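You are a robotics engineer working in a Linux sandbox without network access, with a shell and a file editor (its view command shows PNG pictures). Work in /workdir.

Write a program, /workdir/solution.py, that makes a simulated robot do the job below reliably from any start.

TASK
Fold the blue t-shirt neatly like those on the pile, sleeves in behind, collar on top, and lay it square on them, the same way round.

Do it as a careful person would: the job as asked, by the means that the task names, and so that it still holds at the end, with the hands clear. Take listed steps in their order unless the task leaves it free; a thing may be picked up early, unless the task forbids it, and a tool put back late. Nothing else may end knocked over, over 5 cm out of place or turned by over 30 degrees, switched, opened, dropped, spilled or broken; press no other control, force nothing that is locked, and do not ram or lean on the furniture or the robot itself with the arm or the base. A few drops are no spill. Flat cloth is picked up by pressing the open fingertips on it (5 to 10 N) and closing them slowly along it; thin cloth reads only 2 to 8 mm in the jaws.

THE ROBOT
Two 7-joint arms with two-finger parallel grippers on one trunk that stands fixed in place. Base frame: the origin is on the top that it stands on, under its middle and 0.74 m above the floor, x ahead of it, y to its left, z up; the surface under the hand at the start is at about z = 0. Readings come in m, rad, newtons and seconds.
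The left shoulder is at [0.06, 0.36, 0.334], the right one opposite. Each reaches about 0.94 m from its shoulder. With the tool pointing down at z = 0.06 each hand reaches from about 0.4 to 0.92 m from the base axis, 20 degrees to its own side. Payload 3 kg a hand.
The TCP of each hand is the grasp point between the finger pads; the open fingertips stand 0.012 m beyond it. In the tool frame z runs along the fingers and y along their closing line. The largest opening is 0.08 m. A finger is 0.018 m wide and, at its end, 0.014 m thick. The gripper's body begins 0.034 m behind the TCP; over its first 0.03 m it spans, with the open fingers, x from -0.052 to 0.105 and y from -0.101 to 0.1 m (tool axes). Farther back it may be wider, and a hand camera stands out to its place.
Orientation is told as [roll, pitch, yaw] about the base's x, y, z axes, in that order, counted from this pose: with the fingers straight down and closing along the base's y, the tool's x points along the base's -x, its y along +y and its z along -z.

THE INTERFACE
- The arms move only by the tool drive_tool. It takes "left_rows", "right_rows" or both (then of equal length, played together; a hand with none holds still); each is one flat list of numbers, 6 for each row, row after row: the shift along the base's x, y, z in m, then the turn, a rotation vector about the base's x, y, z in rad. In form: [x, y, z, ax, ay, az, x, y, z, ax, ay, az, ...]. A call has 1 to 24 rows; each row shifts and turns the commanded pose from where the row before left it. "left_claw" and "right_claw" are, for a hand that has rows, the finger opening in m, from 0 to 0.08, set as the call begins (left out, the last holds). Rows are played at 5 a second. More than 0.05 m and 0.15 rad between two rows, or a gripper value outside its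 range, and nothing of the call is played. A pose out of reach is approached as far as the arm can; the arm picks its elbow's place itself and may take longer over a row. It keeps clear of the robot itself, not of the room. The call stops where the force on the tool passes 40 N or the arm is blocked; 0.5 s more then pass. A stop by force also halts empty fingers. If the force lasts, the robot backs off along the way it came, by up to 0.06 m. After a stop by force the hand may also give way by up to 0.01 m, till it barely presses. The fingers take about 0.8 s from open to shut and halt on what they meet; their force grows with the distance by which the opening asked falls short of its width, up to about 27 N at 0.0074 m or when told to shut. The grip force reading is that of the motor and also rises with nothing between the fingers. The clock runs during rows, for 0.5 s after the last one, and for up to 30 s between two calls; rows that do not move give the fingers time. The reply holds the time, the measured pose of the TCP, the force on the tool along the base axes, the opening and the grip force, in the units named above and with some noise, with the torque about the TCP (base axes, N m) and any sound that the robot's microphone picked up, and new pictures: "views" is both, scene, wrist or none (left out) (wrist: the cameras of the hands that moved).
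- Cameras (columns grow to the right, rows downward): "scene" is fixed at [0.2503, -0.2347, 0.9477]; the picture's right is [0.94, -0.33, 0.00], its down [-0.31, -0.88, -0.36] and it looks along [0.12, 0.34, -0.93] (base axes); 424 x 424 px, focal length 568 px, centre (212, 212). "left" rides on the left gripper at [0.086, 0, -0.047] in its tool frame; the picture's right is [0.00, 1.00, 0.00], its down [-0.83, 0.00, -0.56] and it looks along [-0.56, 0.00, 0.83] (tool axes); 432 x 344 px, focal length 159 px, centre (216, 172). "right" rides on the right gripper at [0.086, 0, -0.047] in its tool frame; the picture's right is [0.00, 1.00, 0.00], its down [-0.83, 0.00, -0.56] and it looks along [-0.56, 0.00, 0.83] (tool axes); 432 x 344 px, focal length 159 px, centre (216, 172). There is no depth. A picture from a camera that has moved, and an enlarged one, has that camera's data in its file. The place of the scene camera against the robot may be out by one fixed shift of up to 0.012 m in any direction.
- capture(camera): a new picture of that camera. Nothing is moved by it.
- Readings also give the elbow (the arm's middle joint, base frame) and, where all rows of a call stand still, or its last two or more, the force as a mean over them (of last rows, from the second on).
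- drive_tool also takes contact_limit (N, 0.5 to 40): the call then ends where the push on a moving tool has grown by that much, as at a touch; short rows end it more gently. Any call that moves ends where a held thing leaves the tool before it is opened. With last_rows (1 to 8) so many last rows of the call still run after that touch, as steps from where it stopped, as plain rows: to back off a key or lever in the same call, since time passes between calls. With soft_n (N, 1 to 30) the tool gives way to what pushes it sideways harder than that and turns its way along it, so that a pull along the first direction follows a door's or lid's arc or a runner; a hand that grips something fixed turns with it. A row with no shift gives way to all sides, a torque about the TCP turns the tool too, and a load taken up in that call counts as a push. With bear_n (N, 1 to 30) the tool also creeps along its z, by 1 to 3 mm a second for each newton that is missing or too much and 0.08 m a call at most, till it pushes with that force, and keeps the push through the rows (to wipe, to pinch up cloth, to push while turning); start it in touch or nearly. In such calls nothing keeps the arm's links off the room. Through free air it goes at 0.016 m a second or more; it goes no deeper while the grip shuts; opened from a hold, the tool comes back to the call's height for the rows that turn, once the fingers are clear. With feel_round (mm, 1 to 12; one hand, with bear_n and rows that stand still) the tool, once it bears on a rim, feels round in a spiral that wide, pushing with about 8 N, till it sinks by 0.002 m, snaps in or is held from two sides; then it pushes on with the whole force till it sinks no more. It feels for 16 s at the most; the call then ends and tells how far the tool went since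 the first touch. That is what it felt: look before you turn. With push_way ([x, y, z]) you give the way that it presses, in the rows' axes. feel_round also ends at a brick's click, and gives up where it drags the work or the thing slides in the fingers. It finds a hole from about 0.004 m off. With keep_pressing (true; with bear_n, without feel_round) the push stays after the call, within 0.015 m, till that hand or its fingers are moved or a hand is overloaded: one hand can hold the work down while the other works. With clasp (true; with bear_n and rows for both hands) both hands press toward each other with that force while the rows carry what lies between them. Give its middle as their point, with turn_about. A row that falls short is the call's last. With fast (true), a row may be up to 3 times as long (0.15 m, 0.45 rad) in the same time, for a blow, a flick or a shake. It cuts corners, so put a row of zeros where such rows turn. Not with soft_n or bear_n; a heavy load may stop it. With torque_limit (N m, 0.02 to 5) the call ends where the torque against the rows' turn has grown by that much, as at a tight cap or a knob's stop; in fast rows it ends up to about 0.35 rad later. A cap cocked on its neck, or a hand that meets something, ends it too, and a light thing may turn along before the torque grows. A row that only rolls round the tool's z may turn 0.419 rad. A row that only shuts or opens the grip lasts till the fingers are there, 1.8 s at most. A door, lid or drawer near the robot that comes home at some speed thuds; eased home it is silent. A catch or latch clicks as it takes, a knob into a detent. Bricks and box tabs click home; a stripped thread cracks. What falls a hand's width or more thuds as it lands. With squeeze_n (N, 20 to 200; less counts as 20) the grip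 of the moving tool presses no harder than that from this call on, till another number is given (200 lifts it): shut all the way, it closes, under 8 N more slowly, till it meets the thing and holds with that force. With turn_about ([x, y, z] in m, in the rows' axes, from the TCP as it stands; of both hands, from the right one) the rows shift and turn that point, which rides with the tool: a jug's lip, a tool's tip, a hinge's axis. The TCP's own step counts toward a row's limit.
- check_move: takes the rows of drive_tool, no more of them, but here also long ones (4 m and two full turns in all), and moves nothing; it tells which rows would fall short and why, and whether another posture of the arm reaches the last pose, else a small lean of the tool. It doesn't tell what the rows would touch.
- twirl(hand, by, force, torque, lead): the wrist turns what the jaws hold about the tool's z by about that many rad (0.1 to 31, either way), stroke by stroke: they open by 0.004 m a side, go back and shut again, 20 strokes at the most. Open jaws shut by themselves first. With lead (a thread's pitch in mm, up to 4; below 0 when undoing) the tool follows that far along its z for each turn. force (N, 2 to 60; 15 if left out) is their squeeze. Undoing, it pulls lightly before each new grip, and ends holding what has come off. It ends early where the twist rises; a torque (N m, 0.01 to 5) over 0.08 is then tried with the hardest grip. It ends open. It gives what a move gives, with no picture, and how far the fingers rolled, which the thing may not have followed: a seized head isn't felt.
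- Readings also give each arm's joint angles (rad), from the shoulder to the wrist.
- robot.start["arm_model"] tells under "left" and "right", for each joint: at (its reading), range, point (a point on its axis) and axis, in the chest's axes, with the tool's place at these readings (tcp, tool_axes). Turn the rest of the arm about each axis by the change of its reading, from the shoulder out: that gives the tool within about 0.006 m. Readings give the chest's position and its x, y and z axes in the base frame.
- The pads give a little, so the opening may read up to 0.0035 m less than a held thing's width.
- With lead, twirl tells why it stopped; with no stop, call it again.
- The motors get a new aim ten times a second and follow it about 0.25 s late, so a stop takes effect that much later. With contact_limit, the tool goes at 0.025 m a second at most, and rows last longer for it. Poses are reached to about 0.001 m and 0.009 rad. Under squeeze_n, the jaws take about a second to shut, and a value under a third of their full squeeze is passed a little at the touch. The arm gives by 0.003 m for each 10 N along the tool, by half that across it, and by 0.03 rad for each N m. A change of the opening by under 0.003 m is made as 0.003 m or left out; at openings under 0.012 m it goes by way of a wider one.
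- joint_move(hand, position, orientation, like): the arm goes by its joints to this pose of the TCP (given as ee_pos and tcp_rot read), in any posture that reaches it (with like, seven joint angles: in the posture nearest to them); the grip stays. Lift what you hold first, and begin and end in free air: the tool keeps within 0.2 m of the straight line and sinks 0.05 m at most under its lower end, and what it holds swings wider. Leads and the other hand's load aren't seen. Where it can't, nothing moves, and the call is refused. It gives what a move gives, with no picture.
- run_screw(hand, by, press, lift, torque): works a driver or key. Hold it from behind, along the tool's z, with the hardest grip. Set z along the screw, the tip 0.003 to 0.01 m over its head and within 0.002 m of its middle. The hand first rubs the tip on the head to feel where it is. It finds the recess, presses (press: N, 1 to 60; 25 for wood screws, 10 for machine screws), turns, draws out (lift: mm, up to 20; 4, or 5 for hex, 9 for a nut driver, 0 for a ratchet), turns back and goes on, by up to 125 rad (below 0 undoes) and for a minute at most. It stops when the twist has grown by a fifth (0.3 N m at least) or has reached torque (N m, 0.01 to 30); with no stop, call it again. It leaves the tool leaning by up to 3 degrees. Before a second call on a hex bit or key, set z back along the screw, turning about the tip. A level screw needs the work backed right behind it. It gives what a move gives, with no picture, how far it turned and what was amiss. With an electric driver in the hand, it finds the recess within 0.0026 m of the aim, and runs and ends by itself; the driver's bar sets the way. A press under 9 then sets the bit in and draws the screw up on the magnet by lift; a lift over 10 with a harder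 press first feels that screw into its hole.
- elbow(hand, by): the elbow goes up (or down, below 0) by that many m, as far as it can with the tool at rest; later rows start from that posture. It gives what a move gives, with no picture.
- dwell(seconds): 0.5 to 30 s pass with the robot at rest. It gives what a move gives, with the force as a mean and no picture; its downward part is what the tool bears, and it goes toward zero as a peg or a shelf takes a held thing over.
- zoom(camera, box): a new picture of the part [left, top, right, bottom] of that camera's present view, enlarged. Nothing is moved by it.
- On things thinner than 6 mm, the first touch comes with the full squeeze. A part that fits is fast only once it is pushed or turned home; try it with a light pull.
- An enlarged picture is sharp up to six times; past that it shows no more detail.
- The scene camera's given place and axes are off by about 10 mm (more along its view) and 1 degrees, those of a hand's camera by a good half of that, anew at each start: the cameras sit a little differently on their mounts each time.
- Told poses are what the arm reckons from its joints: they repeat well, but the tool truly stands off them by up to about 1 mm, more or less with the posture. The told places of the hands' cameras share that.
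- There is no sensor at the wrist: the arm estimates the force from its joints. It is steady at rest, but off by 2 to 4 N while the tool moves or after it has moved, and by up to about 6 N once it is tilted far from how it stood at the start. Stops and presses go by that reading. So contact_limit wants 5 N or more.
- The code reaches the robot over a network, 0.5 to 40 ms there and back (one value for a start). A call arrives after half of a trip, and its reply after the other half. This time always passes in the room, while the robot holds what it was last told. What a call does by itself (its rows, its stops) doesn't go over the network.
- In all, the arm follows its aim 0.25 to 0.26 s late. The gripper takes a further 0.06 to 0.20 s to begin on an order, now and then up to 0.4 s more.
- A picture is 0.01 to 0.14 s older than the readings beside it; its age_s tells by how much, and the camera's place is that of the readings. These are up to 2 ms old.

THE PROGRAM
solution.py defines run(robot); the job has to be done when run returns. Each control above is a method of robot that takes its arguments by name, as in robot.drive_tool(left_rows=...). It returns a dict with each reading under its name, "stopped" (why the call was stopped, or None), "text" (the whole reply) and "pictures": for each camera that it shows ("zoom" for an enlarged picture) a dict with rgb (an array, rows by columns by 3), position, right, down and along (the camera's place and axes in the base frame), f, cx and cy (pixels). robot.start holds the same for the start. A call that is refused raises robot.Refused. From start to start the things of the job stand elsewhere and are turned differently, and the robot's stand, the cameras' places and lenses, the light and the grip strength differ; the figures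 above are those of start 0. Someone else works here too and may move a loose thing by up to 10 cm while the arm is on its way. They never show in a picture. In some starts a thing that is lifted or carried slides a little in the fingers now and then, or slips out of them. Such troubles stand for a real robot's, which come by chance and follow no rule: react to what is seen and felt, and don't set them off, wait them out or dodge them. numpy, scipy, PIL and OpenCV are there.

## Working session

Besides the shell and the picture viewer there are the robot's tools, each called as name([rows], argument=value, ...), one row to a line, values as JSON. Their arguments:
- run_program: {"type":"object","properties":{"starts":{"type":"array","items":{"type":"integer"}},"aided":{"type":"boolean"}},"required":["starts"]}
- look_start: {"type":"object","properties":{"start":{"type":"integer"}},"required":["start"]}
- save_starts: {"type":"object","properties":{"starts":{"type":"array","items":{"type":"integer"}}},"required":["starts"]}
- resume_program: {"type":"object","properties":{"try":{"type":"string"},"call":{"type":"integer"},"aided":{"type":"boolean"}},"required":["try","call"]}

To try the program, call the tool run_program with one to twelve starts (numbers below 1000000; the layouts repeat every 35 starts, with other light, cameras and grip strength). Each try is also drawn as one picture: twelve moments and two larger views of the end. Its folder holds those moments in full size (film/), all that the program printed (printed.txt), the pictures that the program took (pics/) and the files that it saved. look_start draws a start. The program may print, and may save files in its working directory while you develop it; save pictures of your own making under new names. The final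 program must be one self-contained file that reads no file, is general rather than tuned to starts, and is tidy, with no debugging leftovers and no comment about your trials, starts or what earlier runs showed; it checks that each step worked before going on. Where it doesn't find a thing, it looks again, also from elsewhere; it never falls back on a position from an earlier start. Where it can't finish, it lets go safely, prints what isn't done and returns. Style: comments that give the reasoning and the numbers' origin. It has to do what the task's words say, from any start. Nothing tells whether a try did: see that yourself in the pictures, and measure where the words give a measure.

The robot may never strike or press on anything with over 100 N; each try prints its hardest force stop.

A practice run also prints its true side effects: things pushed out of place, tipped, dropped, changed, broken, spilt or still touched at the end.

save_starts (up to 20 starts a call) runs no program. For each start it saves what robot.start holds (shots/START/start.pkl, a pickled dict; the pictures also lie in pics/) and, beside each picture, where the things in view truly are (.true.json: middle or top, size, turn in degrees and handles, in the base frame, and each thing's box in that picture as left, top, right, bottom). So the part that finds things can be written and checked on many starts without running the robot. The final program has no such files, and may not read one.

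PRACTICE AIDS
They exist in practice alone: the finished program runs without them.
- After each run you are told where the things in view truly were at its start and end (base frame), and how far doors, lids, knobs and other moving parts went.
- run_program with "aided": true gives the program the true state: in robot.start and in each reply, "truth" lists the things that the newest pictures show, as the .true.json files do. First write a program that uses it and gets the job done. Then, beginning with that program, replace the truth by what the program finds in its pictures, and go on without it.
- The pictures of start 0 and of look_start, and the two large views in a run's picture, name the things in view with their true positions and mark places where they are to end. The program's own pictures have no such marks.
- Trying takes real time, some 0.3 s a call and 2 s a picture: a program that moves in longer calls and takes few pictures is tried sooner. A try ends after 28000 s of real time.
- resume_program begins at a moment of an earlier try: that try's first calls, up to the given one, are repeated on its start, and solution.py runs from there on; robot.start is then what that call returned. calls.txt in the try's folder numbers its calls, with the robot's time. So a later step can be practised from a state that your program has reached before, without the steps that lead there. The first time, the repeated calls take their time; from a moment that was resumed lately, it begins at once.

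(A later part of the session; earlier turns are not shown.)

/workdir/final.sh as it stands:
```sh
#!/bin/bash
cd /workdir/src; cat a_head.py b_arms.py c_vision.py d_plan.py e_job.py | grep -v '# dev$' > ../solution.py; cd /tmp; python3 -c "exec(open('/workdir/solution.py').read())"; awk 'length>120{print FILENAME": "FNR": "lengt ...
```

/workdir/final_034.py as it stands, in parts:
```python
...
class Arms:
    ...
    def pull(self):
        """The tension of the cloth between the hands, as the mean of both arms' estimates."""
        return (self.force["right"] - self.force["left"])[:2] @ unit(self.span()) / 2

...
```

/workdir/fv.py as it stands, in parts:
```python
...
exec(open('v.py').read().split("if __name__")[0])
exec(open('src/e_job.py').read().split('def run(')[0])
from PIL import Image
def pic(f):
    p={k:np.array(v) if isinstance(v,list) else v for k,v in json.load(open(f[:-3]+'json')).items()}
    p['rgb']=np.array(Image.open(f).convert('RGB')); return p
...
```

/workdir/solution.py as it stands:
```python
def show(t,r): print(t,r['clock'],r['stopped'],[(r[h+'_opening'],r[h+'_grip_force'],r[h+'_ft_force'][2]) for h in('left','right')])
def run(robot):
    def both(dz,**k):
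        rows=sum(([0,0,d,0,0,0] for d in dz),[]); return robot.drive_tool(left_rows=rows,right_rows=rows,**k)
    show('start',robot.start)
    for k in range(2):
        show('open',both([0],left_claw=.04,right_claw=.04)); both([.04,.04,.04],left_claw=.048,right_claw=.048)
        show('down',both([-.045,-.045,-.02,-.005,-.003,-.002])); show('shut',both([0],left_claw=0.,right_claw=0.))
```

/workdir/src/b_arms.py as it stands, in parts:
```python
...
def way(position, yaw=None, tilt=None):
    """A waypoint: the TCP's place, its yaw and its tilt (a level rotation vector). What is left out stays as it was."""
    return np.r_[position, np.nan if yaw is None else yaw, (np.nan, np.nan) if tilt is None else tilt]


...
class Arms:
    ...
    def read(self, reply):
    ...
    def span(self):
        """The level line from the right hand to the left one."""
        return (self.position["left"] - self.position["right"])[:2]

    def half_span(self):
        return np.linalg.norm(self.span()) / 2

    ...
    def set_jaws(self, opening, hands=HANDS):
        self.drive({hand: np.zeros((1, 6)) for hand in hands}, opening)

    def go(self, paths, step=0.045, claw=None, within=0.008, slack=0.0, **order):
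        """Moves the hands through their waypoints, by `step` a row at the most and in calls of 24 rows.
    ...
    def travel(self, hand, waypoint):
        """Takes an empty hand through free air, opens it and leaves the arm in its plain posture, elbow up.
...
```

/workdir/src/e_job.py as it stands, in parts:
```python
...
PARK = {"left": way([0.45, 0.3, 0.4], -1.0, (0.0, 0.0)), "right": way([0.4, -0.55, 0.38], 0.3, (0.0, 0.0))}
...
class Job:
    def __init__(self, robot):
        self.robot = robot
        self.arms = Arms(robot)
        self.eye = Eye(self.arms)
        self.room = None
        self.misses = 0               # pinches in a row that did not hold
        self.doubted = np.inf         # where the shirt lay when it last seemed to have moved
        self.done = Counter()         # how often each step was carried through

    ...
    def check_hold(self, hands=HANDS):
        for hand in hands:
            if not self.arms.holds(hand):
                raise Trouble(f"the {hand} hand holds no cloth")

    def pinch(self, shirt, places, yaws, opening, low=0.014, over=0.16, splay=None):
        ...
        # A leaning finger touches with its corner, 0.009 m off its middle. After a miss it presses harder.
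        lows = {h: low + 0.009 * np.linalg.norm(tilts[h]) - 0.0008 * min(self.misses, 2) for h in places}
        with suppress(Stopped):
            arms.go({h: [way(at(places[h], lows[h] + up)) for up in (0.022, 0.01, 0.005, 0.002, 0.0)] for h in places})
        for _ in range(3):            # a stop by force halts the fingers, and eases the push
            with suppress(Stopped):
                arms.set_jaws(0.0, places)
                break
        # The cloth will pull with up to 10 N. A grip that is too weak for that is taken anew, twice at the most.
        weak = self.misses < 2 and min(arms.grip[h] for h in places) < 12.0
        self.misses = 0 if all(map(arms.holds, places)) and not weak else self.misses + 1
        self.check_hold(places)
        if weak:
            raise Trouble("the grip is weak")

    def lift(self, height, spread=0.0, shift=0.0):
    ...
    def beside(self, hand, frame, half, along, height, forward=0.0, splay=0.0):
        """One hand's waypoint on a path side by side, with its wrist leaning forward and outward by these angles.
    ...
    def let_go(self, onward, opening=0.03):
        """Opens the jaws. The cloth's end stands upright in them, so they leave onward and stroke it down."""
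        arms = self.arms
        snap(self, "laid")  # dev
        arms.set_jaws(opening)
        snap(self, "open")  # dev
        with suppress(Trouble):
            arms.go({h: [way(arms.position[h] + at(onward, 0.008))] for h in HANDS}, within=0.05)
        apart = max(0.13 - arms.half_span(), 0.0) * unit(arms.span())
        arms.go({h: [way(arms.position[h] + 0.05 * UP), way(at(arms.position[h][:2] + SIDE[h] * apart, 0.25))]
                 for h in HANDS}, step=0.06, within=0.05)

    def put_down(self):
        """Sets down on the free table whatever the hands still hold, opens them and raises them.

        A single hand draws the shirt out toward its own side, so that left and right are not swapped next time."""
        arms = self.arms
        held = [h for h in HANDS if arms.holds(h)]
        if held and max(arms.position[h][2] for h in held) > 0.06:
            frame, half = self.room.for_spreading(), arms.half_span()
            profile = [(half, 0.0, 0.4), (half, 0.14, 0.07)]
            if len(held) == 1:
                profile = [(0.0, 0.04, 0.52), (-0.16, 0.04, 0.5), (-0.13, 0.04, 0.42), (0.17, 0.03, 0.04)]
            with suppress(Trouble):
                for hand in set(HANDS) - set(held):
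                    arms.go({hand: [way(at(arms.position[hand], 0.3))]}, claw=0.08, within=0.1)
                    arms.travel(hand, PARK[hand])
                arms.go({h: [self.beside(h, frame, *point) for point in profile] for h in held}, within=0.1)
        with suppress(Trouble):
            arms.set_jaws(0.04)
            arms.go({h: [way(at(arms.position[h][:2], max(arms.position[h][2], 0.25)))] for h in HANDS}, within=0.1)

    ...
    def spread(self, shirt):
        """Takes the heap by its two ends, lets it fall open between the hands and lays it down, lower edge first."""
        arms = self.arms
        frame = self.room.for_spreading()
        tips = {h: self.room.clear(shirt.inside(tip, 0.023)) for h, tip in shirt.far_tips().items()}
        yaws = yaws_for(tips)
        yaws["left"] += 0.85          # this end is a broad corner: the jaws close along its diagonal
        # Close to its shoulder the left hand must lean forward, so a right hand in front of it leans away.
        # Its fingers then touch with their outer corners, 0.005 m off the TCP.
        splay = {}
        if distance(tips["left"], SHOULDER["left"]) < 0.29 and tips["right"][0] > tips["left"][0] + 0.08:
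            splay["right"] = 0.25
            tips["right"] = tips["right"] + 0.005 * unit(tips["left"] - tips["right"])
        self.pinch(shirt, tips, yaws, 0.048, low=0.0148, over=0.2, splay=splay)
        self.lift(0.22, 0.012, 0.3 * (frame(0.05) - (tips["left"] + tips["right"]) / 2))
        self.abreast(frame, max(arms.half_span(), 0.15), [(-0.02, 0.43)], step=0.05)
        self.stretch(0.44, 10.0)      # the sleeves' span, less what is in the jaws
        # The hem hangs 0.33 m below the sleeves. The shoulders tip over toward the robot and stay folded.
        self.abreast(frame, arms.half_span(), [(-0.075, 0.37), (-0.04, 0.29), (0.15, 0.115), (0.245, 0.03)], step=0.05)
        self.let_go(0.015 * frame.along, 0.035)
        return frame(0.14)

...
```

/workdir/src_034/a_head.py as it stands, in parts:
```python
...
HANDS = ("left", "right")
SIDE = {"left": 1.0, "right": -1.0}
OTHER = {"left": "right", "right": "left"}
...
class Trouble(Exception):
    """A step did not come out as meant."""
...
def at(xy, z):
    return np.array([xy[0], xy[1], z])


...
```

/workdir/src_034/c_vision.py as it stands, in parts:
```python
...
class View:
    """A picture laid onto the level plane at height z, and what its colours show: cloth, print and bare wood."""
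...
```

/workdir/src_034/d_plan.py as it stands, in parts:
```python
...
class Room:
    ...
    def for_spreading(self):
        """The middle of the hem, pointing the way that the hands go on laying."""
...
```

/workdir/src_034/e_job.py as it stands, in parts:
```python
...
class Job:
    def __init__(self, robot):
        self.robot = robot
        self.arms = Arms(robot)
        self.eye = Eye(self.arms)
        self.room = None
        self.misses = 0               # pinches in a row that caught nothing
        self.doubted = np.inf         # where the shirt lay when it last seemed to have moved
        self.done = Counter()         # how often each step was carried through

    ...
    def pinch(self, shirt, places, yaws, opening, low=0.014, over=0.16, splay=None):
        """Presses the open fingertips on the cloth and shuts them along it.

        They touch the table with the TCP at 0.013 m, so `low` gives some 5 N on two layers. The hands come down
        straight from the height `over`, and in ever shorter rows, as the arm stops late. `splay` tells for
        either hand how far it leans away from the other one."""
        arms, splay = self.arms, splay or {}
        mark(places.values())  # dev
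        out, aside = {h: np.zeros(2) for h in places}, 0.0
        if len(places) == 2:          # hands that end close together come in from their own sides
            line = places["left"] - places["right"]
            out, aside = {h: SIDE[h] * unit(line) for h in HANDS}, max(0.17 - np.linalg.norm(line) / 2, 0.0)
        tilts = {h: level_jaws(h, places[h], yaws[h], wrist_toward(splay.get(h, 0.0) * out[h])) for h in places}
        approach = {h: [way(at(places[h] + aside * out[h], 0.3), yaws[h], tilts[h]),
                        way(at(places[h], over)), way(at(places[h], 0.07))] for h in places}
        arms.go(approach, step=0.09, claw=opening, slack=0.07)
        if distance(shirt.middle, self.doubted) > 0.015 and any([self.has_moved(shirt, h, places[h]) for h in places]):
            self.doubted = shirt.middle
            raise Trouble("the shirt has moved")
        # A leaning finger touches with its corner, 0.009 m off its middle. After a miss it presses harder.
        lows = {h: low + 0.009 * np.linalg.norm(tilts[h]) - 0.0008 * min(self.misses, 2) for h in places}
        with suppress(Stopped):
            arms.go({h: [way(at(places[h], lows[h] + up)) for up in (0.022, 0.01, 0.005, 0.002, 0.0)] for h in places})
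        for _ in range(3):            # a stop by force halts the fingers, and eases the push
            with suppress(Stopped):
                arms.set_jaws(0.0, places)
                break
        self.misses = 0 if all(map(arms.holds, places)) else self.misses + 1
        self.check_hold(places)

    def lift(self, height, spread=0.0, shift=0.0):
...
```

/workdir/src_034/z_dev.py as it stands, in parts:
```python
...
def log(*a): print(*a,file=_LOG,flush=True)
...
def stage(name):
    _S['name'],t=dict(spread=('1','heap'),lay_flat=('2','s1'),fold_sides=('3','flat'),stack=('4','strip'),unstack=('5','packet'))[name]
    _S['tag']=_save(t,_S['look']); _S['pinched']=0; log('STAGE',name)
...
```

```bash
cd /workdir && python3 - <<'E'
p='src/e_job.py'; s=open(p).read()
a=s.index("            frame, half = self.room.for_spreading(), arms.half_span()"); b=s.index("        with suppress(Trouble):\n            arms.set_jaws(0.04)")
s=s[:a]+'''            frame = self.room.for_spreading()
            with suppress(Trouble):
                if len(held) == 2:
                    paths = {h: [way(at(frame(a) + SIDE[h] * arms.span() / 2, z)) for a, z in ((0, 0.4), (0.14, 0.07))]
                             for h in held}
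                else:
                    hand, free = held[0], OTHER[held[0]]
                    arms.go({free: [way(at(arms.position[free], 0.3))]}, claw=0.08, within=0.1)
                    arms.travel(free, PARK[free])
                    profile = ((0.0, 0.52), (-0.16, 0.5), (-0.13, 0.42), (0.17, 0.04))     # it hangs 0.5 m long
                    paths = {hand: [self.beside(hand, frame, b, 0.05, z) for b, z in profile]}
                arms.go(paths, within=0.1)
'''+s[b:]
open(p,'w').write(s)
E
cat > src/t_drop.py <<'E'
SNAPS=set()
_stretch=Job.stretch; _n=[0]
def stretch(self,span,pull):
    _stretch(self,span,pull); _n[0]+=1
    if _n[0]==1:
        self.arms.set_jaws(0.05,[HANDS[START%2]]); self.robot.dwell(seconds=1); self.arms.set_jaws(0.0,[HANDS[START%2]]); self.check_hold()
Job.stretch=stretch
_ns=Job.next_step
def next_step(self,shirt):
    st=_ns(self,shirt); _n.append(st.__name__)
    if len(_n)>4: self.done[0]=0; stage(st.__name__); raise Trouble('test over: '+' '.join(_n[1:]))
    return st
Job.next_step=next_step
E
./final.sh; cp solution.py final_043.py; python3 mock2.py | grep -v "^\[" | tail -4; ./build.sh t_drop.py
```

```text
spread: the grip is weak; looking again
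fold_sides: the grip is weak; looking againTraceback (most recent call last):
  File "/workdir/mock2.py", line 13, in <module>
    t=time.time(); run(m); print(time.time()-t,m.t,len(pics)); Job.look_from=lf
                   ~~~^^^
  File "<string>", line 1194, in run
  File "<string>", line 1173, in do
  File "<string>", line 823, in find_shirt
  File "/workdir/mock2.py", line 11, in look
    lf(j,*a,**k); return pics.pop(0)
                         ~~~~~~~~^^^
IndexError: pop from empty list
```

run_program(starts=[11,46,5,6,25,26,31,32], aided=true)

```text
start 11: the program ran to its end; ended at 148 s after 102 calls; force stops 0; side effects: none; picture: runs/043_start11/film.png
truly, at the start (base frame, m): blue t-shirt middle [0.26, 0.076, 0.035], its own corners (two of the hem, then the upper outer ends) [[0.314, 0.023, 0.002], [0.261, 0.068, 0.001], [0.284, 0.18, 0.001], [0.247, -0.024, 0.001]], the middle of its top edge [0.209, 0.153, 0.002], 21% lying open; folded blue t-shirt middle [0.518, 0.234, 0.037], turned 26.0 degrees; folded blue t-shirt middle [0.519, 0.244, 0.016], turned 24.0 degrees; t-shirt board middle [0.518, 0.241, 0.003], turned 25.0 degrees
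truly, at the end (base frame, m): blue t-shirt middle [0.347, 0.078, 0.006], its own corners (two of the hem, then the upper outer ends) [[0.528, -0.111, 0.002], [0.289, 0.009, 0.009], [0.349, 0.315, 0.004], [0.213, -0.118, 0.007]], the middle of its top edge [0.189, 0.145, 0.002], 67% lying open; folded blue t-shirt middle [0.518, 0.234, 0.037], turned 26.0 degrees; folded blue t-shirt middle [0.519, 0.244, 0.016], turned 24.0 degrees; t-shirt board middle [0.518, 0.241, 0.003], turned 25.0 degrees
spread: the right hand holds no cloth; looking again
lay_flat: a hand fell short by 0.052 m; looking again
Not done: test over: spread lay_flat spread fold_sides

start 46: the program ran to its end; ended at 144 s after 99 calls; force stops 0; side effects: none; picture: runs/043_start46/film.png
truly, at the start (base frame, m): blue t-shirt middle [0.26, 0.076, 0.035], its own corners (two of the hem, then the upper outer ends) [[0.314, 0.023, 0.002], [0.261, 0.068, 0.001], [0.284, 0.18, 0.001], [0.247, -0.024, 0.001]], the middle of its top edge [0.209, 0.153, 0.002], 21% lying open; folded blue t-shirt middle [0.518, 0.234, 0.037], turned 26.0 degrees; folded blue t-shirt middle [0.519, 0.244, 0.016], turned 24.0 degrees; t-shirt board middle [0.518, 0.241, 0.003], turned 25.0 degrees
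truly, at the end (base frame, m): blue t-shirt middle [0.333, 0.049, 0.012], its own corners (two of the hem, then the upper outer ends) [[0.329, -0.111, 0.004], [0.204, 0.159, 0.002], [0.274, 0.266, 0.009], [0.42, -0.141, 0.001]], the middle of its top edge [0.264, 0.03, 0.012], 43% lying open; folded blue t-shirt middle [0.518, 0.234, 0.037], turned 26.0 degrees; folded blue t-shirt middle [0.519, 0.244, 0.016], turned 24.0 degrees; t-shirt board middle [0.518, 0.241, 0.003], turned 25.0 degrees
spread: the grip is weak; looking again
spread: the left hand holds no cloth; looking again
spread: a hand fell short by 0.075 m; looking again
Not done: test over: spread spread spread lay_flat

start 5: the program ran to its end; ended at 130 s after 95 calls; force stops 0; side effects: none; picture: runs/043_start5/film.png
truly, at the start (base frame, m): blue t-shirt middle [0.341, 0.055, 0.035], its own corners (two of the hem, then the upper outer ends) [[0.411, 0.028, 0.002], [0.346, 0.048, 0.001], [0.323, 0.161, 0.001], [0.368, -0.042, 0.001]], the middle of its top edge [0.265, 0.107, 0.002], 21% lying open; folded blue t-shirt middle [0.473, 0.316, 0.037], turned 91.0 degrees; folded blue t-shirt middle [0.462, 0.324, 0.016], turned 88.0 degrees; t-shirt board middle [0.466, 0.319, 0.003], turned 90.0 degrees
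truly, at the end (base frame, m): blue t-shirt middle [0.465, -0.052, 0.008], its own corners (two of the hem, then the upper outer ends) [[0.577, -0.271, 0.004], [0.472, -0.12, 0.012], [0.571, 0.142, 0.001], [0.26, -0.165, 0.012]], the middle of its top edge [0.344, 0.074, 0.002], 67% lying open; folded blue t-shirt middle [0.473, 0.316, 0.037], turned 91.0 degrees; folded blue t-shirt middle [0.462, 0.324, 0.016], turned 88.0 degrees; t-shirt board middle [0.466, 0.319, 0.003], turned 90.0 degrees
spread: the right hand holds no cloth; looking again
fold_sides: the grip is weak; looking again
Not done: test over: spread spread fold_sides fold_sides

start 6: the program ran to its end; ended at 134 s after 93 calls; force stops 0; side effects: none; picture: runs/043_start6/film.png
truly, at the start (base frame, m): blue t-shirt middle [0.368, -0.027, 0.035], its own corners (two of the hem, then the upper outer ends) [[0.442, -0.012, 0.002], [0.377, -0.03, 0.001], [0.296, 0.052, 0.001], [0.443, -0.095, 0.001]], the middle of its top edge [0.276, -0.024, 0.002], 21% lying open; folded blue t-shirt middle [0.381, 0.334, 0.037], turned 80.0 degrees; folded blue t-shirt middle [0.373, 0.348, 0.016], turned 78.0 degrees; t-shirt board middle [0.375, 0.339, 0.003], turned 79.0 degrees
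truly, at the end (base frame, m): blue t-shirt middle [0.482, -0.069, 0.008], its own corners (two of the hem, then the upper outer ends) [[0.308, -0.231, 0.008], [0.301, 0.082, 0.002], [0.559, 0.158, 0.007], [0.516, -0.249, 0.001]], the middle of its top edge [0.473, -0.031, 0.006], 64% lying open; folded blue t-shirt middle [0.381, 0.334, 0.037], turned 80.0 degrees; folded blue t-shirt middle [0.373, 0.348, 0.016], turned 78.0 degrees; t-shirt board middle [0.375, 0.339, 0.003], turned 79.0 degrees
spread: the left hand holds no cloth; looking again
lay_flat: the grip is weak; looking again
Not done: test over: spread spread lay_flat lay_flat

start 25: the program ran to its end; ended at 125 s after 91 calls; force stops 0; side effects: none; picture: runs/043_start25/film.png
truly, at the start (base frame, m): blue t-shirt middle [0.338, 0.008, 0.035], its own corners (two of the hem, then the upper outer ends) [[0.413, -0.003, 0.002], [0.345, 0.002, 0.001], [0.297, 0.107, 0.001], [0.386, -0.081, 0.001]], the middle of its top edge [0.253, 0.041, 0.002], 21% lying open; folded blue t-shirt middle [0.377, 0.465, 0.037], turned 93.0 degrees; folded blue t-shirt middle [0.365, 0.471, 0.016], turned 90.0 degrees; t-shirt board middle [0.37, 0.468, 0.003], turned 92.0 degrees
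truly, at the end (base frame, m): blue t-shirt middle [0.433, 0.03, 0.007], its own corners (two of the hem, then the upper outer ends) [[0.53, -0.222, 0.03], [0.343, 0.015, 0.017], [0.543, 0.201, 0.007], [0.246, -0.1, 0.005]], the middle of its top edge [0.342, 0.138, 0.002], 59% lying open; folded blue t-shirt middle [0.377, 0.465, 0.037], turned 93.0 degrees; folded blue t-shirt middle [0.365, 0.471, 0.016], turned 90.0 degrees; t-shirt board middle [0.37, 0.468, 0.003], turned 92.0 degrees
spread: the right hand holds no cloth; looking again
spread: the right hand holds no cloth; looking again
Not done: test over: spread spread spread spread

start 26: the program ran to its end; ended at 137 s after 98 calls; force stops 0; side effects: none; picture: runs/043_start26/film.png
truly, at the start (base frame, m): blue t-shirt middle [0.403, 0.012, 0.035], its own corners (two of the hem, then the upper outer ends) [[0.478, 0.019, 0.002], [0.411, 0.008, 0.001], [0.34, 0.098, 0.001], [0.47, -0.063, 0.001]], the middle of its top edge [0.312, 0.024, 0.002], 21% lying open; folded blue t-shirt middle [0.383, 0.373, 0.037], turned 80.0 degrees; folded blue t-shirt middle [0.375, 0.387, 0.016], turned 77.0 degrees
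truly, at the end (base frame, m): blue t-shirt middle [0.506, -0.037, 0.011], its own corners (two of the hem, then the upper outer ends) [[0.336, 0.043, 0.009], [0.405, -0.206, 0.002], [0.451, -0.165, 0.01], [0.464, 0.139, 0.003]], the middle of its top edge [0.475, -0.051, 0.002], 48% lying open; folded blue t-shirt middle [0.383, 0.373, 0.037], turned 80.0 degrees; folded blue t-shirt middle [0.375, 0.387, 0.016], turned 77.0 degrees; t-shirt board middle [0.377, 0.378, 0.003], turned 79.0 degrees
spread: the grip is weak; looking again
spread: the left hand holds no cloth; looking again
Not done: test over: spread spread spread lay_flat

start 31: the program ran to its end; ended at 139 s after 95 calls; force stops 0; side effects: none; picture: runs/043_start31/film.png
truly, at the start (base frame, m): blue t-shirt middle [0.272, 0.097, 0.035], its own corners (two of the hem, then the upper outer ends) [[0.347, 0.11, 0.002], [0.28, 0.093, 0.001], [0.202, 0.177, 0.001], [0.346, 0.028, 0.001]], the middle of its top edge [0.18, 0.101, 0.002], 21% lying open; folded blue t-shirt middle [0.349, 0.367, 0.037], turned 103.0 degrees; t-shirt board middle [0.341, 0.369, 0.003], turned 102.0 degrees
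truly, at the end (base frame, m): blue t-shirt middle [0.412, -0.006, 0.007], its own corners (two of the hem, then the upper outer ends) [[0.538, -0.246, 0.002], [0.339, -0.047, 0.002], [0.52, 0.196, 0.004], [0.223, -0.128, 0.011]], the middle of its top edge [0.32, 0.065, 0.002], 61% lying open; folded blue t-shirt middle [0.349, 0.367, 0.037], turned 103.0 degrees; folded blue t-shirt middle [0.335, 0.366, 0.016], turned 101.0 degrees; t-shirt board middle [0.341, 0.369, 0.003], turned 102.0 degrees
spread: the right hand holds no cloth; looking again
fold_sides: the grip is weak; looking again
Not done: test over: spread spread fold_sides fold_sides

start 32: the program ran to its end; ended at 147 s after 107 calls; force stops 0; side effects: none; picture: runs/043_start32/film.png
truly, at the start (base frame, m): blue t-shirt middle [0.385, 0.039, 0.035], its own corners (two of the hem, then the upper outer ends) [[0.459, 0.023, 0.002], [0.391, 0.032, 0.001], [0.349, 0.139, 0.001], [0.428, -0.053, 0.001]], the middle of its top edge [0.301, 0.077, 0.002], 21% lying open; folded blue t-shirt middle [0.41, 0.375, 0.037], turned 65.0 degrees; folded blue t-shirt middle [0.405, 0.381, 0.016], turned 63.0 degrees; t-shirt board middle [0.405, 0.381, 0.003], turned 64.0 degrees
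truly, at the end (base frame, m): blue t-shirt middle [0.491, -0.02, 0.011], its own corners (two of the hem, then the upper outer ends) [[0.368, -0.003, 0.011], [0.47, -0.198, 0.002], [0.361, -0.11, 0.008], [0.46, 0.204, 0.004]], the middle of its top edge [0.433, -0.007, 0.008], 44% lying open; folded blue t-shirt middle [0.41, 0.375, 0.037], turned 65.0 degrees; folded blue t-shirt middle [0.405, 0.381, 0.016], turned 63.0 degrees; t-shirt board middle [0.405, 0.381, 0.003], turned 64.0 degrees
spread: the left hand holds no cloth; looking again
spread: the left hand holds no cloth; looking again
Not done: test over: spread spread spread spread
```

```bash
cd /workdir && cp final_034.py solution.py
python3 - <<'E'
import glob,re,numpy as np
for d in sorted(glob.glob('runs/043_start*')):
    out=[]; prev=None; st=''; R=[]
    for l in open(d+'/log.txt'):
        if l.startswith('STAGE'): st=l.split()[1][:3]
        m=re.findall(r'\| . \[(.*?)\] y.*?F\[(.*?)\] o([\d.-]+) g([\d.-]+)',l)
        if m: R.append((st,[(float(a.split()[2]),float(f.split()[2]),float(o),float(g)) for a,f,o,g in m]))
    for k in range(1,len(R)-2):
        for h in (0,1):
            if R[k-1][1][h][2]>20 and R[k][1][h][2]<15 and R[k][1][h][0]<.05:
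                out.append(f"{R[k][0]}{'LR'[h]} {R[k][1][h][2]}/{R[k][1][h][3]:.0f}>{R[k+1][1][h][3]:.0f}")
    print(d[14:],' | '.join(out))
E
```

```text
11 sprL 3.1/43>43 | sprR 4.1/43>43 | layL 2.7/43>43 | layR 3.1/15>12 | sprL 3.7/43>43 | sprR 4.4/43>42
25 sprL 3.5/33>33 | sprR 3.5/33>33 | sprL 2.7/33>32 | sprR 3.1/32>33 | sprL 2.7/33>0 | sprR 0.0/23>0
26 sprL 3.2/31>0 | sprR 4.0/10>0 | sprL 4.8/31>30 | sprR 4.0/31>30 | sprL 3.6/31>32 | sprR 4.4/31>31
31 sprL 4.0/40>40 | sprR 4.1/40>40 | sprL 3.2/40>40 | sprR 3.4/40>40 | folR 4.0/11>0
32 sprL 3.7/28>28 | sprR 3.7/28>28 | sprL 8.5/21>18 | sprR 1.9/28>28 | sprL 4.4/28>28 | sprR 5.6/18>18
46 sprL 4.2/30>0 | sprR 4.5/5>0 | sprL 5.0/30>30 | sprR 3.9/30>30 | sprL 4.2/30>30 | sprR 5.6/21>21
5 sprL 4.6/26>26 | sprR 4.2/27>26 | sprL 3.4/26>26 | sprR 3.4/26>26 | folR 4.2/5>0
6 sprL 3.9/15>15 | sprR 3.4/41>41 | sprL 4.2/41>41 | sprR 2.5/41>40 | layL 3.1/5>0 | layR 3.4/41>0
```

```bash
cd /workdir
cat > t43.py <<'E'
import sys; A=sys.argv; sys.argv=['x']
exec(open('fv.py').read().split("if __name__=='__main__':\n    run=")[0])
from PIL import ImageDraw
n=int(A[3]); cols=int(A[4]); ims=[]; x0,x1,y0,y1=map(float,A[5].split(','))
for it in A[2].split(','):
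    s,k=it.split(':'); f=sorted(glob.glob(f'runs/{A[1]}_start{s}/pics/*_zoom.png'))[int(k)]
    V=View(pic(f)); i0,i1,j0,j1=[int(v) for v in((x0+.1)/CELL,(x1+.1)/CELL,(y0+.8)/CELL,(y1+.8)/CELL)]
    a=(V.rgb*V.seen[...,None])[i0:i1,j0:j1][::-1,::-1]; a=255*(a/255)**.7
    im=Image.fromarray(a.astype(np.uint8)).resize((n,int(n*(x1-x0)/(y1-y0))),Image.BICUBIC); ImageDraw.Draw(im).text((3,3),it,fill='red'); ims.append(im)
h=ims[0].height; S=Image.new('RGB',(n*cols,h*-(-len(ims)//cols)))
for k,im in enumerate(ims): S.paste(im,(n*(k%cols),h*(k//cols)))
S.save('/tmp/a.png')
E
python3 t43.py 043 11:7,5:7,25:7,31:7,46:9,6:7,26:9,32:7 360 4 0.08,0.56,-0.36,0.28
```

```text
(no output)
```

View /tmp/a.png

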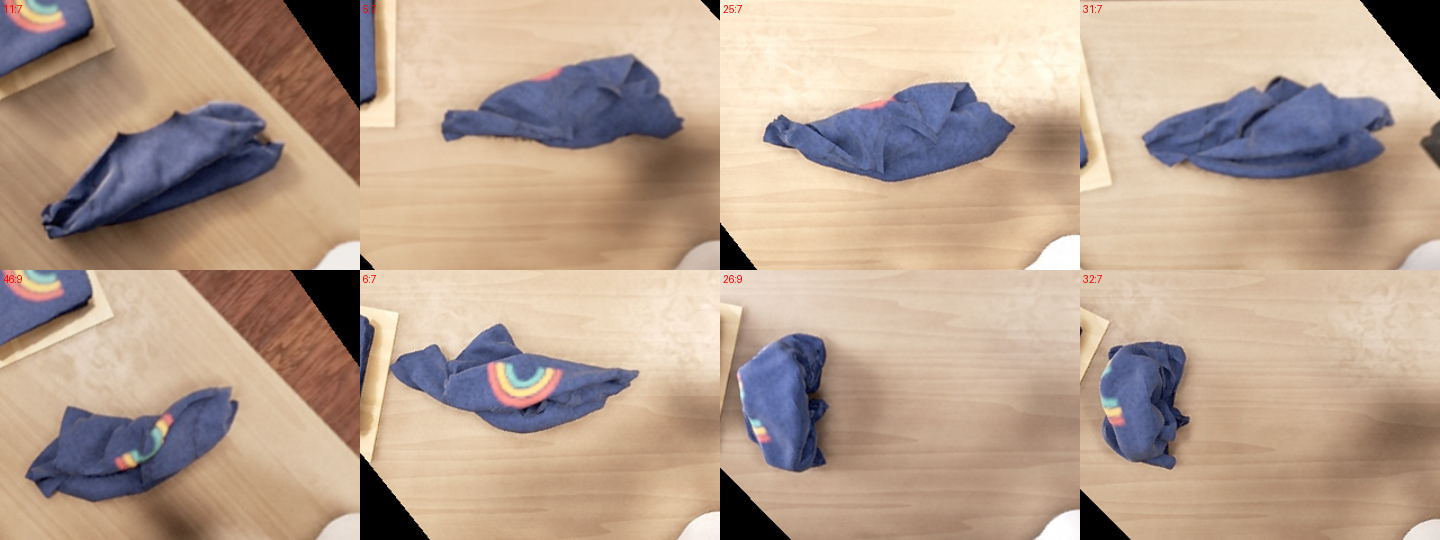

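```bash
cd /workdir && for s in 32; do grep -A11 -m1 "TROUBLE the left" runs/043_start$s/log.txt | sed -E 's/ F\[[^]]*\]//g' | cut -c1-230; done
```

```text
TROUBLE the left hand holds no cloth
[  183  42.9]  | l [0.281 0.2   0.3  ] y-90 o79.5 g0.0 | r [ 0.28 -0.24  0.43] y90 o3.7 g28.4 # [ 1.  -0.8 -0.3  2.8 -0.2  1.3 -0.7] s0.08 # [ 0.2 -0.8  0.2  2.5  0.1  1.8 -1.2] s0.07
joint_move left
[  194  45.0]  | l [0.45 0.3  0.4 ] y-57 o79.5 g0.2 | r [ 0.28 -0.24  0.43] y90 o3.7 g27.6 # [ 0.2 -0.5 -0.   2.4 -0.   1.3 -0.8] s0.00 # [ 0.2 -0.8  0.2  2.5  0.1  1.8 -1.2] s0.07
[  198  45.7]  | l [0.45  0.3   0.399] y-57 o79.5 g0.1 | r [ 0.28 -0.24  0.43] y90 o3.7 g27.9 # [ 0.2 -0.5 -0.   2.4 -0.   1.2 -0.8] s0.00 # [ 0.2 -0.8  0.2  2.5  0.1  1.8 -1.2] s0.07
[  216  48.4]  | l [0.45  0.3   0.399] y-57 o79.5 g0.0 | r [0.351 0.133 0.501] y90 o3.7 g27.7 # [ 0.2 -0.5 -0.   2.4 -0.   1.2 -0.8] s0.00 # [ 0.3  0.1  0.8  1.6 -0.   1.5 -0.5] s-0.01
   TEXT ['right hand : row 10 (row 10: the arm would meet the other arm; short by 0.008 m and 0.0 rad)']
[  221  49.1]  | l [0.45  0.3   0.399] y-57 o79.5 g0.1 | r [0.351 0.132 0.501] y90 o3.7 g27.9 # [ 0.2 -0.5 -0.   2.4 -0.   1.2 -0.8] s0.00 # [ 0.3  0.1  0.8  1.6 -0.   1.5 -0.5] s-0.01
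   TEXT ['right hand : row 1 (row 1: the arm would meet the other arm; short by 0.007 m and 0.0 rad)']
[  226  49.8]  | l [0.45  0.3   0.399] y-57 o79.5 g0.1 | r [0.351 0.132 0.501] y90 o3.7 g27.8 # [ 0.2 -0.5 -0.   2.4 -0.   1.2 -0.8] s0.00 # [ 0.3  0.1  0.8  1.6 -0.   1.5 -0.5] s-0.01
   TEXT ['right hand : row 1 (row 1: the arm would meet the other arm; short by 0.008 m and 0.0 rad)']
[  240  50.9]  | l [0.45  0.3   0.399] y-57 o39.6 g0.1 | r [0.351 0.132 0.501] y90 o39.6 g0.0 # [ 0.2 -0.5 -0.   2.4 -0.   1.2 -0.8] s0.00 # [ 0.3  0.1  0.8  1.6 -0.   1.5 -0.5] s-0.01
```

```bash
cd /workdir && python3 - <<'E'
p='src/e_job.py'; s=open(p).read()
def sub(a,b):
    global s
    assert s.count(a)==1,(s.count(a),a); s=s.replace(a,b)
sub("""        # The cloth will pull with up to 10 N. A grip that is too weak for that is taken anew, twice at the most.
        weak = self.misses < 2 and min(arms.grip[h] for h in places) < 12.0
        self.misses = 0 if all(map(arms.holds, places)) and not weak else self.misses + 1
        self.check_hold(places)
        if weak:
            raise Trouble("the grip is weak")
""","""        self.misses = 0 if all(map(arms.holds, places)) else self.misses + 1
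        self.check_hold(places)
""")
sub("# pinches in a row that did not hold","# pinches in a row that caught nothing")
sub("((0.0, 0.52), (-0.16, 0.5), (-0.13, 0.42), (0.17, 0.04))     # it hangs 0.5 m long","((0.0, 0.52), (-0.08, 0.5), (-0.07, 0.42), (0.2, 0.04))     # it hangs 0.5 m long")
sub("""        self.stretch(0.44, 10.0)      # the sleeves' span, less what is in the jaws
""","""        # The sleeves' span, less what is in the jaws. Its last 2 cm take up to 9 N, too much for a weak grip.
        self.stretch(0.44 if min(arms.grip.values()) > 12.0 else 0.42, 10.0)
""")
open(p,'w').write(s)
E
cat > src/t_drop.py <<'E'
SNAPS=set()
_stretch=Job.stretch; _n=[0]
def stretch(self,span,pull):
    _n[0]+=1
    _stretch(self,.42 if pull>8 and START>100 else span,pull); log('STRETCHED',span,self.arms.half_span()*2,self.arms.pull(),self.arms.grip)
    if _n[0]==1 and START<100:
        self.arms.set_jaws(0.05,['left']); self.robot.dwell(seconds=1); self.arms.set_jaws(0.0,['left']); self.check_hold()
Job.stretch=stretch
ROUNDS=6
E
./final.sh; cp solution.py final_044.py; diff final_034.py final_044.py | grep -c '^[<>]'; python3 mock2.py | grep -v "^\[" | tail -4; ./build.sh t_drop.py
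```

```text
24
The shirt lies folded on the pile.
3.6681599617004395 87.00000000000007 2
Not done: it sticks out over the pile by 0.033 m; it lies off the pile's middle; it lies askew
3.344209909439087 86.80000000000005 2
```

run_program(starts=[26,32,9,116,113,122,110,135,138,128,108,117], aided=true)

```text
start 26: the program ran to its end; ended at 231 s after 147 calls; force stops 0; side effects: none; picture: runs/044_start26/film.png
truly, at the start (base frame, m): blue t-shirt middle [0.403, 0.012, 0.035], its own corners (two of the hem, then the upper outer ends) [[0.478, 0.019, 0.002], [0.411, 0.008, 0.001], [0.34, 0.098, 0.001], [0.47, -0.063, 0.001]], the middle of its top edge [0.312, 0.024, 0.002], 21% lying open; folded blue t-shirt middle [0.383, 0.373, 0.037], turned 80.0 degrees; folded blue t-shirt middle [0.375, 0.387, 0.016], turned 77.0 degrees
truly, at the end (base frame, m): blue t-shirt middle [0.387, 0.381, 0.064], its own corners (two of the hem, then the upper outer ends) [[0.292, 0.384, 0.055], [0.308, 0.411, 0.058], [0.328, 0.351, 0.07], [0.354, 0.444, 0.071]], the middle of its top edge [0.288, 0.404, 0.049], 25% lying open; folded blue t-shirt middle [0.383, 0.373, 0.037], turned 80.0 degrees; folded blue t-shirt middle [0.375, 0.387, 0.016], turned 77.0 degrees; t-shirt board middle [0.377, 0.378, 0.003], turned 79.0 degrees
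spread: the left hand holds no cloth; looking again
The shirt lies folded on the pile.

start 32: the program ran to its end; ended at 227 s after 150 calls; force stops 0; side effects: none; picture: runs/044_start32/film.png
truly, at the start (base frame, m): blue t-shirt middle [0.385, 0.039, 0.035], its own corners (two of the hem, then the upper outer ends) [[0.459, 0.023, 0.002], [0.391, 0.032, 0.001], [0.349, 0.139, 0.001], [0.428, -0.053, 0.001]], the middle of its top edge [0.301, 0.077, 0.002], 21% lying open; folded blue t-shirt middle [0.41, 0.375, 0.037], turned 65.0 degrees; folded blue t-shirt middle [0.405, 0.381, 0.016], turned 63.0 degrees; t-shirt board middle [0.405, 0.381, 0.003], turned 64.0 degrees
truly, at the end (base frame, m): blue t-shirt middle [0.409, 0.375, 0.063], its own corners (two of the hem, then the upper outer ends) [[0.331, 0.399, 0.058], [0.34, 0.428, 0.063], [0.361, 0.348, 0.072], [0.375, 0.447, 0.064]], the middle of its top edge [0.318, 0.419, 0.049], 26% lying open; folded blue t-shirt middle [0.41, 0.375, 0.037], turned 65.0 degrees; folded blue t-shirt middle [0.406, 0.381, 0.016], turned 63.0 degrees; t-shirt board middle [0.405, 0.381, 0.003], turned 64.0 degrees
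spread: the left hand holds no cloth; looking again
The shirt lies folded on the pile.

start 9: the program ran to its end; ended at 233 s after 150 calls; force stops 0; side effects: none; picture: runs/044_start9/film.png
truly, at the start (base frame, m): blue t-shirt middle [0.359, 0.08, 0.035], its own corners (two of the hem, then the upper outer ends) [[0.433, 0.064, 0.002], [0.365, 0.074, 0.001], [0.325, 0.182, 0.001], [0.4, -0.012, 0.001]], the middle of its top edge [0.276, 0.12, 0.002], 21% lying open; folded blue t-shirt middle [0.351, 0.39, 0.037], turned 96.0 degrees; t-shirt board middle [0.344, 0.393, 0.003], turned 95.0 degrees
truly, at the end (base frame, m): blue t-shirt middle [0.356, 0.394, 0.063], its own corners (two of the hem, then the upper outer ends) [[0.274, 0.354, 0.057], [0.263, 0.402, 0.071], [0.305, 0.373, 0.066], [0.303, 0.428, 0.077]], the middle of its top edge [0.25, 0.392, 0.06], 26% lying open; folded blue t-shirt middle [0.351, 0.39, 0.037], turned 96.0 degrees; folded blue t-shirt middle [0.338, 0.393, 0.016], turned 94.0 degrees; t-shirt board middle [0.344, 0.393, 0.003], turned 95.0 degrees
spread: the left hand holds no cloth; looking again
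The shirt lies folded on the pile.

start 116: the program ran to its end; ended at 188 s after 122 calls; force stops 0; side effects: none; picture: runs/044_start116/film.png
truly, at the start (base frame, m): blue t-shirt middle [0.26, 0.076, 0.035], its own corners (two of the hem, then the upper outer ends) [[0.314, 0.023, 0.002], [0.261, 0.068, 0.001], [0.284, 0.18, 0.001], [0.247, -0.024, 0.001]], the middle of its top edge [0.209, 0.153, 0.002], 21% lying open; folded blue t-shirt middle [0.518, 0.234, 0.037], turned 26.0 degrees; folded blue t-shirt middle [0.519, 0.244, 0.016], turned 24.0 degrees; t-shirt board middle [0.518, 0.241, 0.003], turned 25.0 degrees
truly, at the end (base frame, m): blue t-shirt middle [0.525, 0.232, 0.064], its own corners (two of the hem, then the upper outer ends) [[0.478, 0.283, 0.062], [0.505, 0.323, 0.052], [0.451, 0.242, 0.067], [0.534, 0.307, 0.07]], the middle of its top edge [0.505, 0.333, 0.053], 25% lying open; folded blue t-shirt middle [0.518, 0.234, 0.037], turned 26.0 degrees; folded blue t-shirt middle [0.519, 0.244, 0.016], turned 24.0 degrees; t-shirt board middle [0.518, 0.241, 0.003], turned 25.0 degrees
Not done: it lies off the pile's middle

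start 113: the program ran to its end; ended at 195 s after 122 calls; force stops 0; side effects: none; picture: runs/044_start113/film.png
truly, at the start (base frame, m): blue t-shirt middle [0.223, 0.094, 0.035], its own corners (two of the hem, then the upper outer ends) [[0.283, 0.049, 0.002], [0.226, 0.086, 0.001], [0.235, 0.2, 0.001], [0.222, -0.007, 0.001]], the middle of its top edge [0.164, 0.165, 0.002], 21% lying open; folded blue t-shirt middle [0.541, 0.245, 0.037], turned 69.0 degrees; folded blue t-shirt middle [0.535, 0.257, 0.016], turned 67.0 degrees; t-shirt board middle [0.536, 0.25, 0.003], turned 68.0 degrees
truly, at the end (base frame, m): blue t-shirt middle [0.545, 0.242, 0.064], its own corners (two of the hem, then the upper outer ends) [[0.479, 0.261, 0.063], [0.478, 0.306, 0.055], [0.516, 0.244, 0.069], [0.495, 0.309, 0.077]], the middle of its top edge [0.453, 0.279, 0.049], 25% lying open; folded blue t-shirt middle [0.541, 0.245, 0.037], turned 69.0 degrees; folded blue t-shirt middle [0.535, 0.257, 0.016], turned 67.0 degrees; t-shirt board middle [0.536, 0.25, 0.003], turned 68.0 degrees
The shirt lies folded on the pile.

start 122: the program ran to its end; ended at 200 s after 122 calls; force stops 0; side effects: none; picture: runs/044_start122/film.png
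truly, at the start (base frame, m): blue t-shirt middle [0.255, 0.08, 0.035], its own corners (two of the hem, then the upper outer ends) [[0.325, 0.051, 0.002], [0.26, 0.072, 0.001], [0.239, 0.185, 0.001], [0.28, -0.018, 0.001]], the middle of its top edge [0.18, 0.133, 0.002], 21% lying open; folded blue t-shirt middle [0.502, 0.227, 0.037], turned 42.0 degrees; folded blue t-shirt middle [0.503, 0.242, 0.016], turned 40.0 degrees; t-shirt board middle [0.5, 0.234, 0.003], turned 41.0 degrees
truly, at the end (base frame, m): blue t-shirt middle [0.501, 0.223, 0.064], its own corners (two of the hem, then the upper outer ends) [[0.446, 0.268, 0.057], [0.452, 0.293, 0.055], [0.446, 0.228, 0.073], [0.507, 0.295, 0.067]], the middle of its top edge [0.434, 0.301, 0.052], 26% lying open; folded blue t-shirt middle [0.502, 0.227, 0.037], turned 42.0 degrees; folded blue t-shirt middle [0.503, 0.242, 0.016], turned 40.0 degrees; t-shirt board middle [0.5, 0.234, 0.003], turned 41.0 degrees
The shirt lies folded on the pile.

start 110: the program ran to its end; ended at 191 s after 122 calls; force stops 0; side effects: none; picture: runs/044_start110/film.png
truly, at the start (base frame, m): blue t-shirt middle [0.341, 0.055, 0.035], its own corners (two of the hem, then the upper outer ends) [[0.411, 0.028, 0.002], [0.346, 0.048, 0.001], [0.323, 0.161, 0.001], [0.368, -0.042, 0.001]], the middle of its top edge [0.265, 0.107, 0.002], 21% lying open; folded blue t-shirt middle [0.473, 0.316, 0.037], turned 91.0 degrees; folded blue t-shirt middle [0.462, 0.324, 0.016], turned 88.0 degrees; t-shirt board middle [0.466, 0.319, 0.003], turned 90.0 degrees
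truly, at the end (base frame, m): blue t-shirt middle [0.48, 0.319, 0.065], its own corners (two of the hem, then the upper outer ends) [[0.393, 0.277, 0.055], [0.421, 0.334, 0.06], [0.444, 0.304, 0.051], [0.451, 0.382, 0.076]], the middle of its top edge [0.377, 0.324, 0.049], 25% lying open; folded blue t-shirt middle [0.473, 0.316, 0.037], turned 91.0 degrees; folded blue t-shirt middle [0.462, 0.324, 0.016], turned 88.0 degrees; t-shirt board middle [0.466, 0.319, 0.003], turned 90.0 degrees
The shirt lies folded on the pile.

start 135: the program ran to its end; ended at 176 s after 122 calls; force stops 0; side effects: none; picture: runs/044_start135/film.png
truly, at the start (base frame, m): blue t-shirt middle [0.417, -0.017, 0.035], its own corners (two of the hem, then the upper outer ends) [[0.492, -0.009, 0.002], [0.425, -0.021, 0.001], [0.352, 0.068, 0.001], [0.486, -0.091, 0.001]], the middle of its top edge [0.326, -0.006, 0.002], 21% lying open; folded blue t-shirt middle [0.443, 0.275, 0.037], turned 87.0 degrees; folded blue t-shirt middle [0.433, 0.287, 0.016], turned 84.0 degrees; t-shirt board middle [0.436, 0.279, 0.003], turned 85.0 degrees
truly, at the end (base frame, m): blue t-shirt middle [0.448, 0.276, 0.063], its own corners (two of the hem, then the upper outer ends) [[0.361, 0.265, 0.055], [0.359, 0.297, 0.063], [0.396, 0.264, 0.07], [0.407, 0.337, 0.068]], the middle of its top edge [0.346, 0.282, 0.049], 27% lying open; folded blue t-shirt middle [0.443, 0.275, 0.037], turned 87.0 degrees; folded blue t-shirt middle [0.433, 0.287, 0.016], turned 84.0 degrees; t-shirt board middle [0.436, 0.279, 0.003], turned 85.0 degrees
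The shirt lies folded on the pile.

start 138: the program ran to its end; ended at 196 s after 122 calls; force stops 0; side effects: none; picture: runs/044_start138/film.png
truly, at the start (base frame, m): blue t-shirt middle [0.413, 0.045, 0.035], its own corners (two of the hem, then the upper outer ends) [[0.488, 0.039, 0.002], [0.419, 0.039, 0.001], [0.364, 0.14, 0.001], [0.467, -0.041, 0.001]], the middle of its top edge [0.325, 0.071, 0.002], 21% lying open; folded blue t-shirt middle [0.426, 0.366, 0.037], turned 59.0 degrees; folded blue t-shirt middle [0.423, 0.373, 0.016], turned 56.0 degrees; t-shirt board middle [0.422, 0.372, 0.003], turned 58.0 degrees
truly, at the end (base frame, m): blue t-shirt middle [0.431, 0.364, 0.065], its own corners (two of the hem, then the upper outer ends) [[0.357, 0.395, 0.06], [0.368, 0.438, 0.056], [0.407, 0.377, 0.073], [0.435, 0.441, 0.072]], the middle of its top edge [0.338, 0.423, 0.057], 25% lying open; folded blue t-shirt middle [0.426, 0.366, 0.037], turned 59.0 degrees; folded blue t-shirt middle [0.423, 0.373, 0.016], turned 56.0 degrees; t-shirt board middle [0.422, 0.372, 0.003], turned 58.0 degrees
The shirt lies folded on the pile.

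start 128: the program ran to its end; ended at 194 s after 122 calls; force stops 0; side effects: none; picture: runs/044_start128/film.png
truly, at the start (base frame, m): blue t-shirt middle [0.313, 0.173, 0.035], its own corners (two of the hem, then the upper outer ends) [[0.388, 0.181, 0.002], [0.322, 0.169, 0.001], [0.248, 0.259, 0.001], [0.382, 0.099, 0.001]], the middle of its top edge [0.222, 0.184, 0.002], 21% lying open; folded blue t-shirt middle [0.443, 0.474, 0.037], turned 77.0 degrees; t-shirt board middle [0.437, 0.479, 0.003], turned 75.0 degrees
truly, at the end (base frame, m): blue t-shirt middle [0.447, 0.479, 0.065], its own corners (two of the hem, then the upper outer ends) [[0.361, 0.49, 0.059], [0.36, 0.515, 0.071], [0.388, 0.477, 0.066], [0.428, 0.543, 0.069]], the middle of its top edge [0.341, 0.49, 0.081], 24% lying open; folded blue t-shirt middle [0.443, 0.474, 0.037], turned 77.0 degrees; folded blue t-shirt middle [0.435, 0.486, 0.016], turned 74.0 degrees; t-shirt board middle [0.437, 0.479, 0.003], turned 75.0 degrees
The shirt lies folded on the pile.

start 108: the program ran to its end; ended at 191 s after 122 calls; force stops 0; side effects: none; picture: runs/044_start108/film.png
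truly, at the start (base frame, m): blue t-shirt middle [0.28, 0.098, 0.035], its own corners (two of the hem, then the upper outer ends) [[0.355, 0.107, 0.002], [0.287, 0.094, 0.001], [0.215, 0.183, 0.001], [0.349, 0.024, 0.001]], the middle of its top edge [0.189, 0.109, 0.002], 21% lying open; folded blue t-shirt middle [0.411, 0.35, 0.037], turned 94.0 degrees; folded blue t-shirt middle [0.398, 0.355, 0.016], turned 91.0 degrees; t-shirt board middle [0.404, 0.353, 0.003], turned 93.0 degrees
truly, at the end (base frame, m): blue t-shirt middle [0.412, 0.351, 0.064], its own corners (two of the hem, then the upper outer ends) [[0.326, 0.329, 0.067], [0.327, 0.352, 0.07], [0.367, 0.32, 0.068], [0.362, 0.4, 0.069]], the middle of its top edge [0.316, 0.348, 0.05], 25% lying open; folded blue t-shirt middle [0.411, 0.35, 0.037], turned 94.0 degrees; folded blue t-shirt middle [0.398, 0.355, 0.016], turned 91.0 degrees; t-shirt board middle [0.404, 0.353, 0.003], turned 93.0 degrees
The shirt lies folded on the pile.

start 117: the program ran to its end; ended at 194 s after 122 calls; force stops 0; side effects: none; picture: runs/044_start117/film.png
truly, at the start (base frame, m): blue t-shirt middle [0.281, 0.046, 0.035], its own corners (two of the hem, then the upper outer ends) [[0.348, 0.01, 0.002], [0.285, 0.038, 0.001], [0.275, 0.153, 0.001], [0.296, -0.054, 0.001]], the middle of its top edge [0.211, 0.106, 0.002], 21% lying open; folded blue t-shirt middle [0.596, 0.249, 0.037], turned 59.0 degrees; folded blue t-shirt middle [0.586, 0.258, 0.016], turned 56.0 degrees; t-shirt board middle [0.592, 0.256, 0.003], turned 58.0 degrees
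truly, at the end (base frame, m): blue t-shirt middle [0.602, 0.249, 0.063], its own corners (two of the hem, then the upper outer ends) [[0.519, 0.278, 0.055], [0.528, 0.297, 0.062], [0.541, 0.234, 0.061], [0.583, 0.326, 0.072]], the middle of its top edge [0.515, 0.301, 0.051], 25% lying open; folded blue t-shirt middle [0.596, 0.249, 0.037], turned 59.0 degrees; folded blue t-shirt middle [0.586, 0.258, 0.016], turned 56.0 degrees; t-shirt board middle [0.592, 0.256, 0.003], turned 58.0 degrees
The shirt lies folded on the pile.
```

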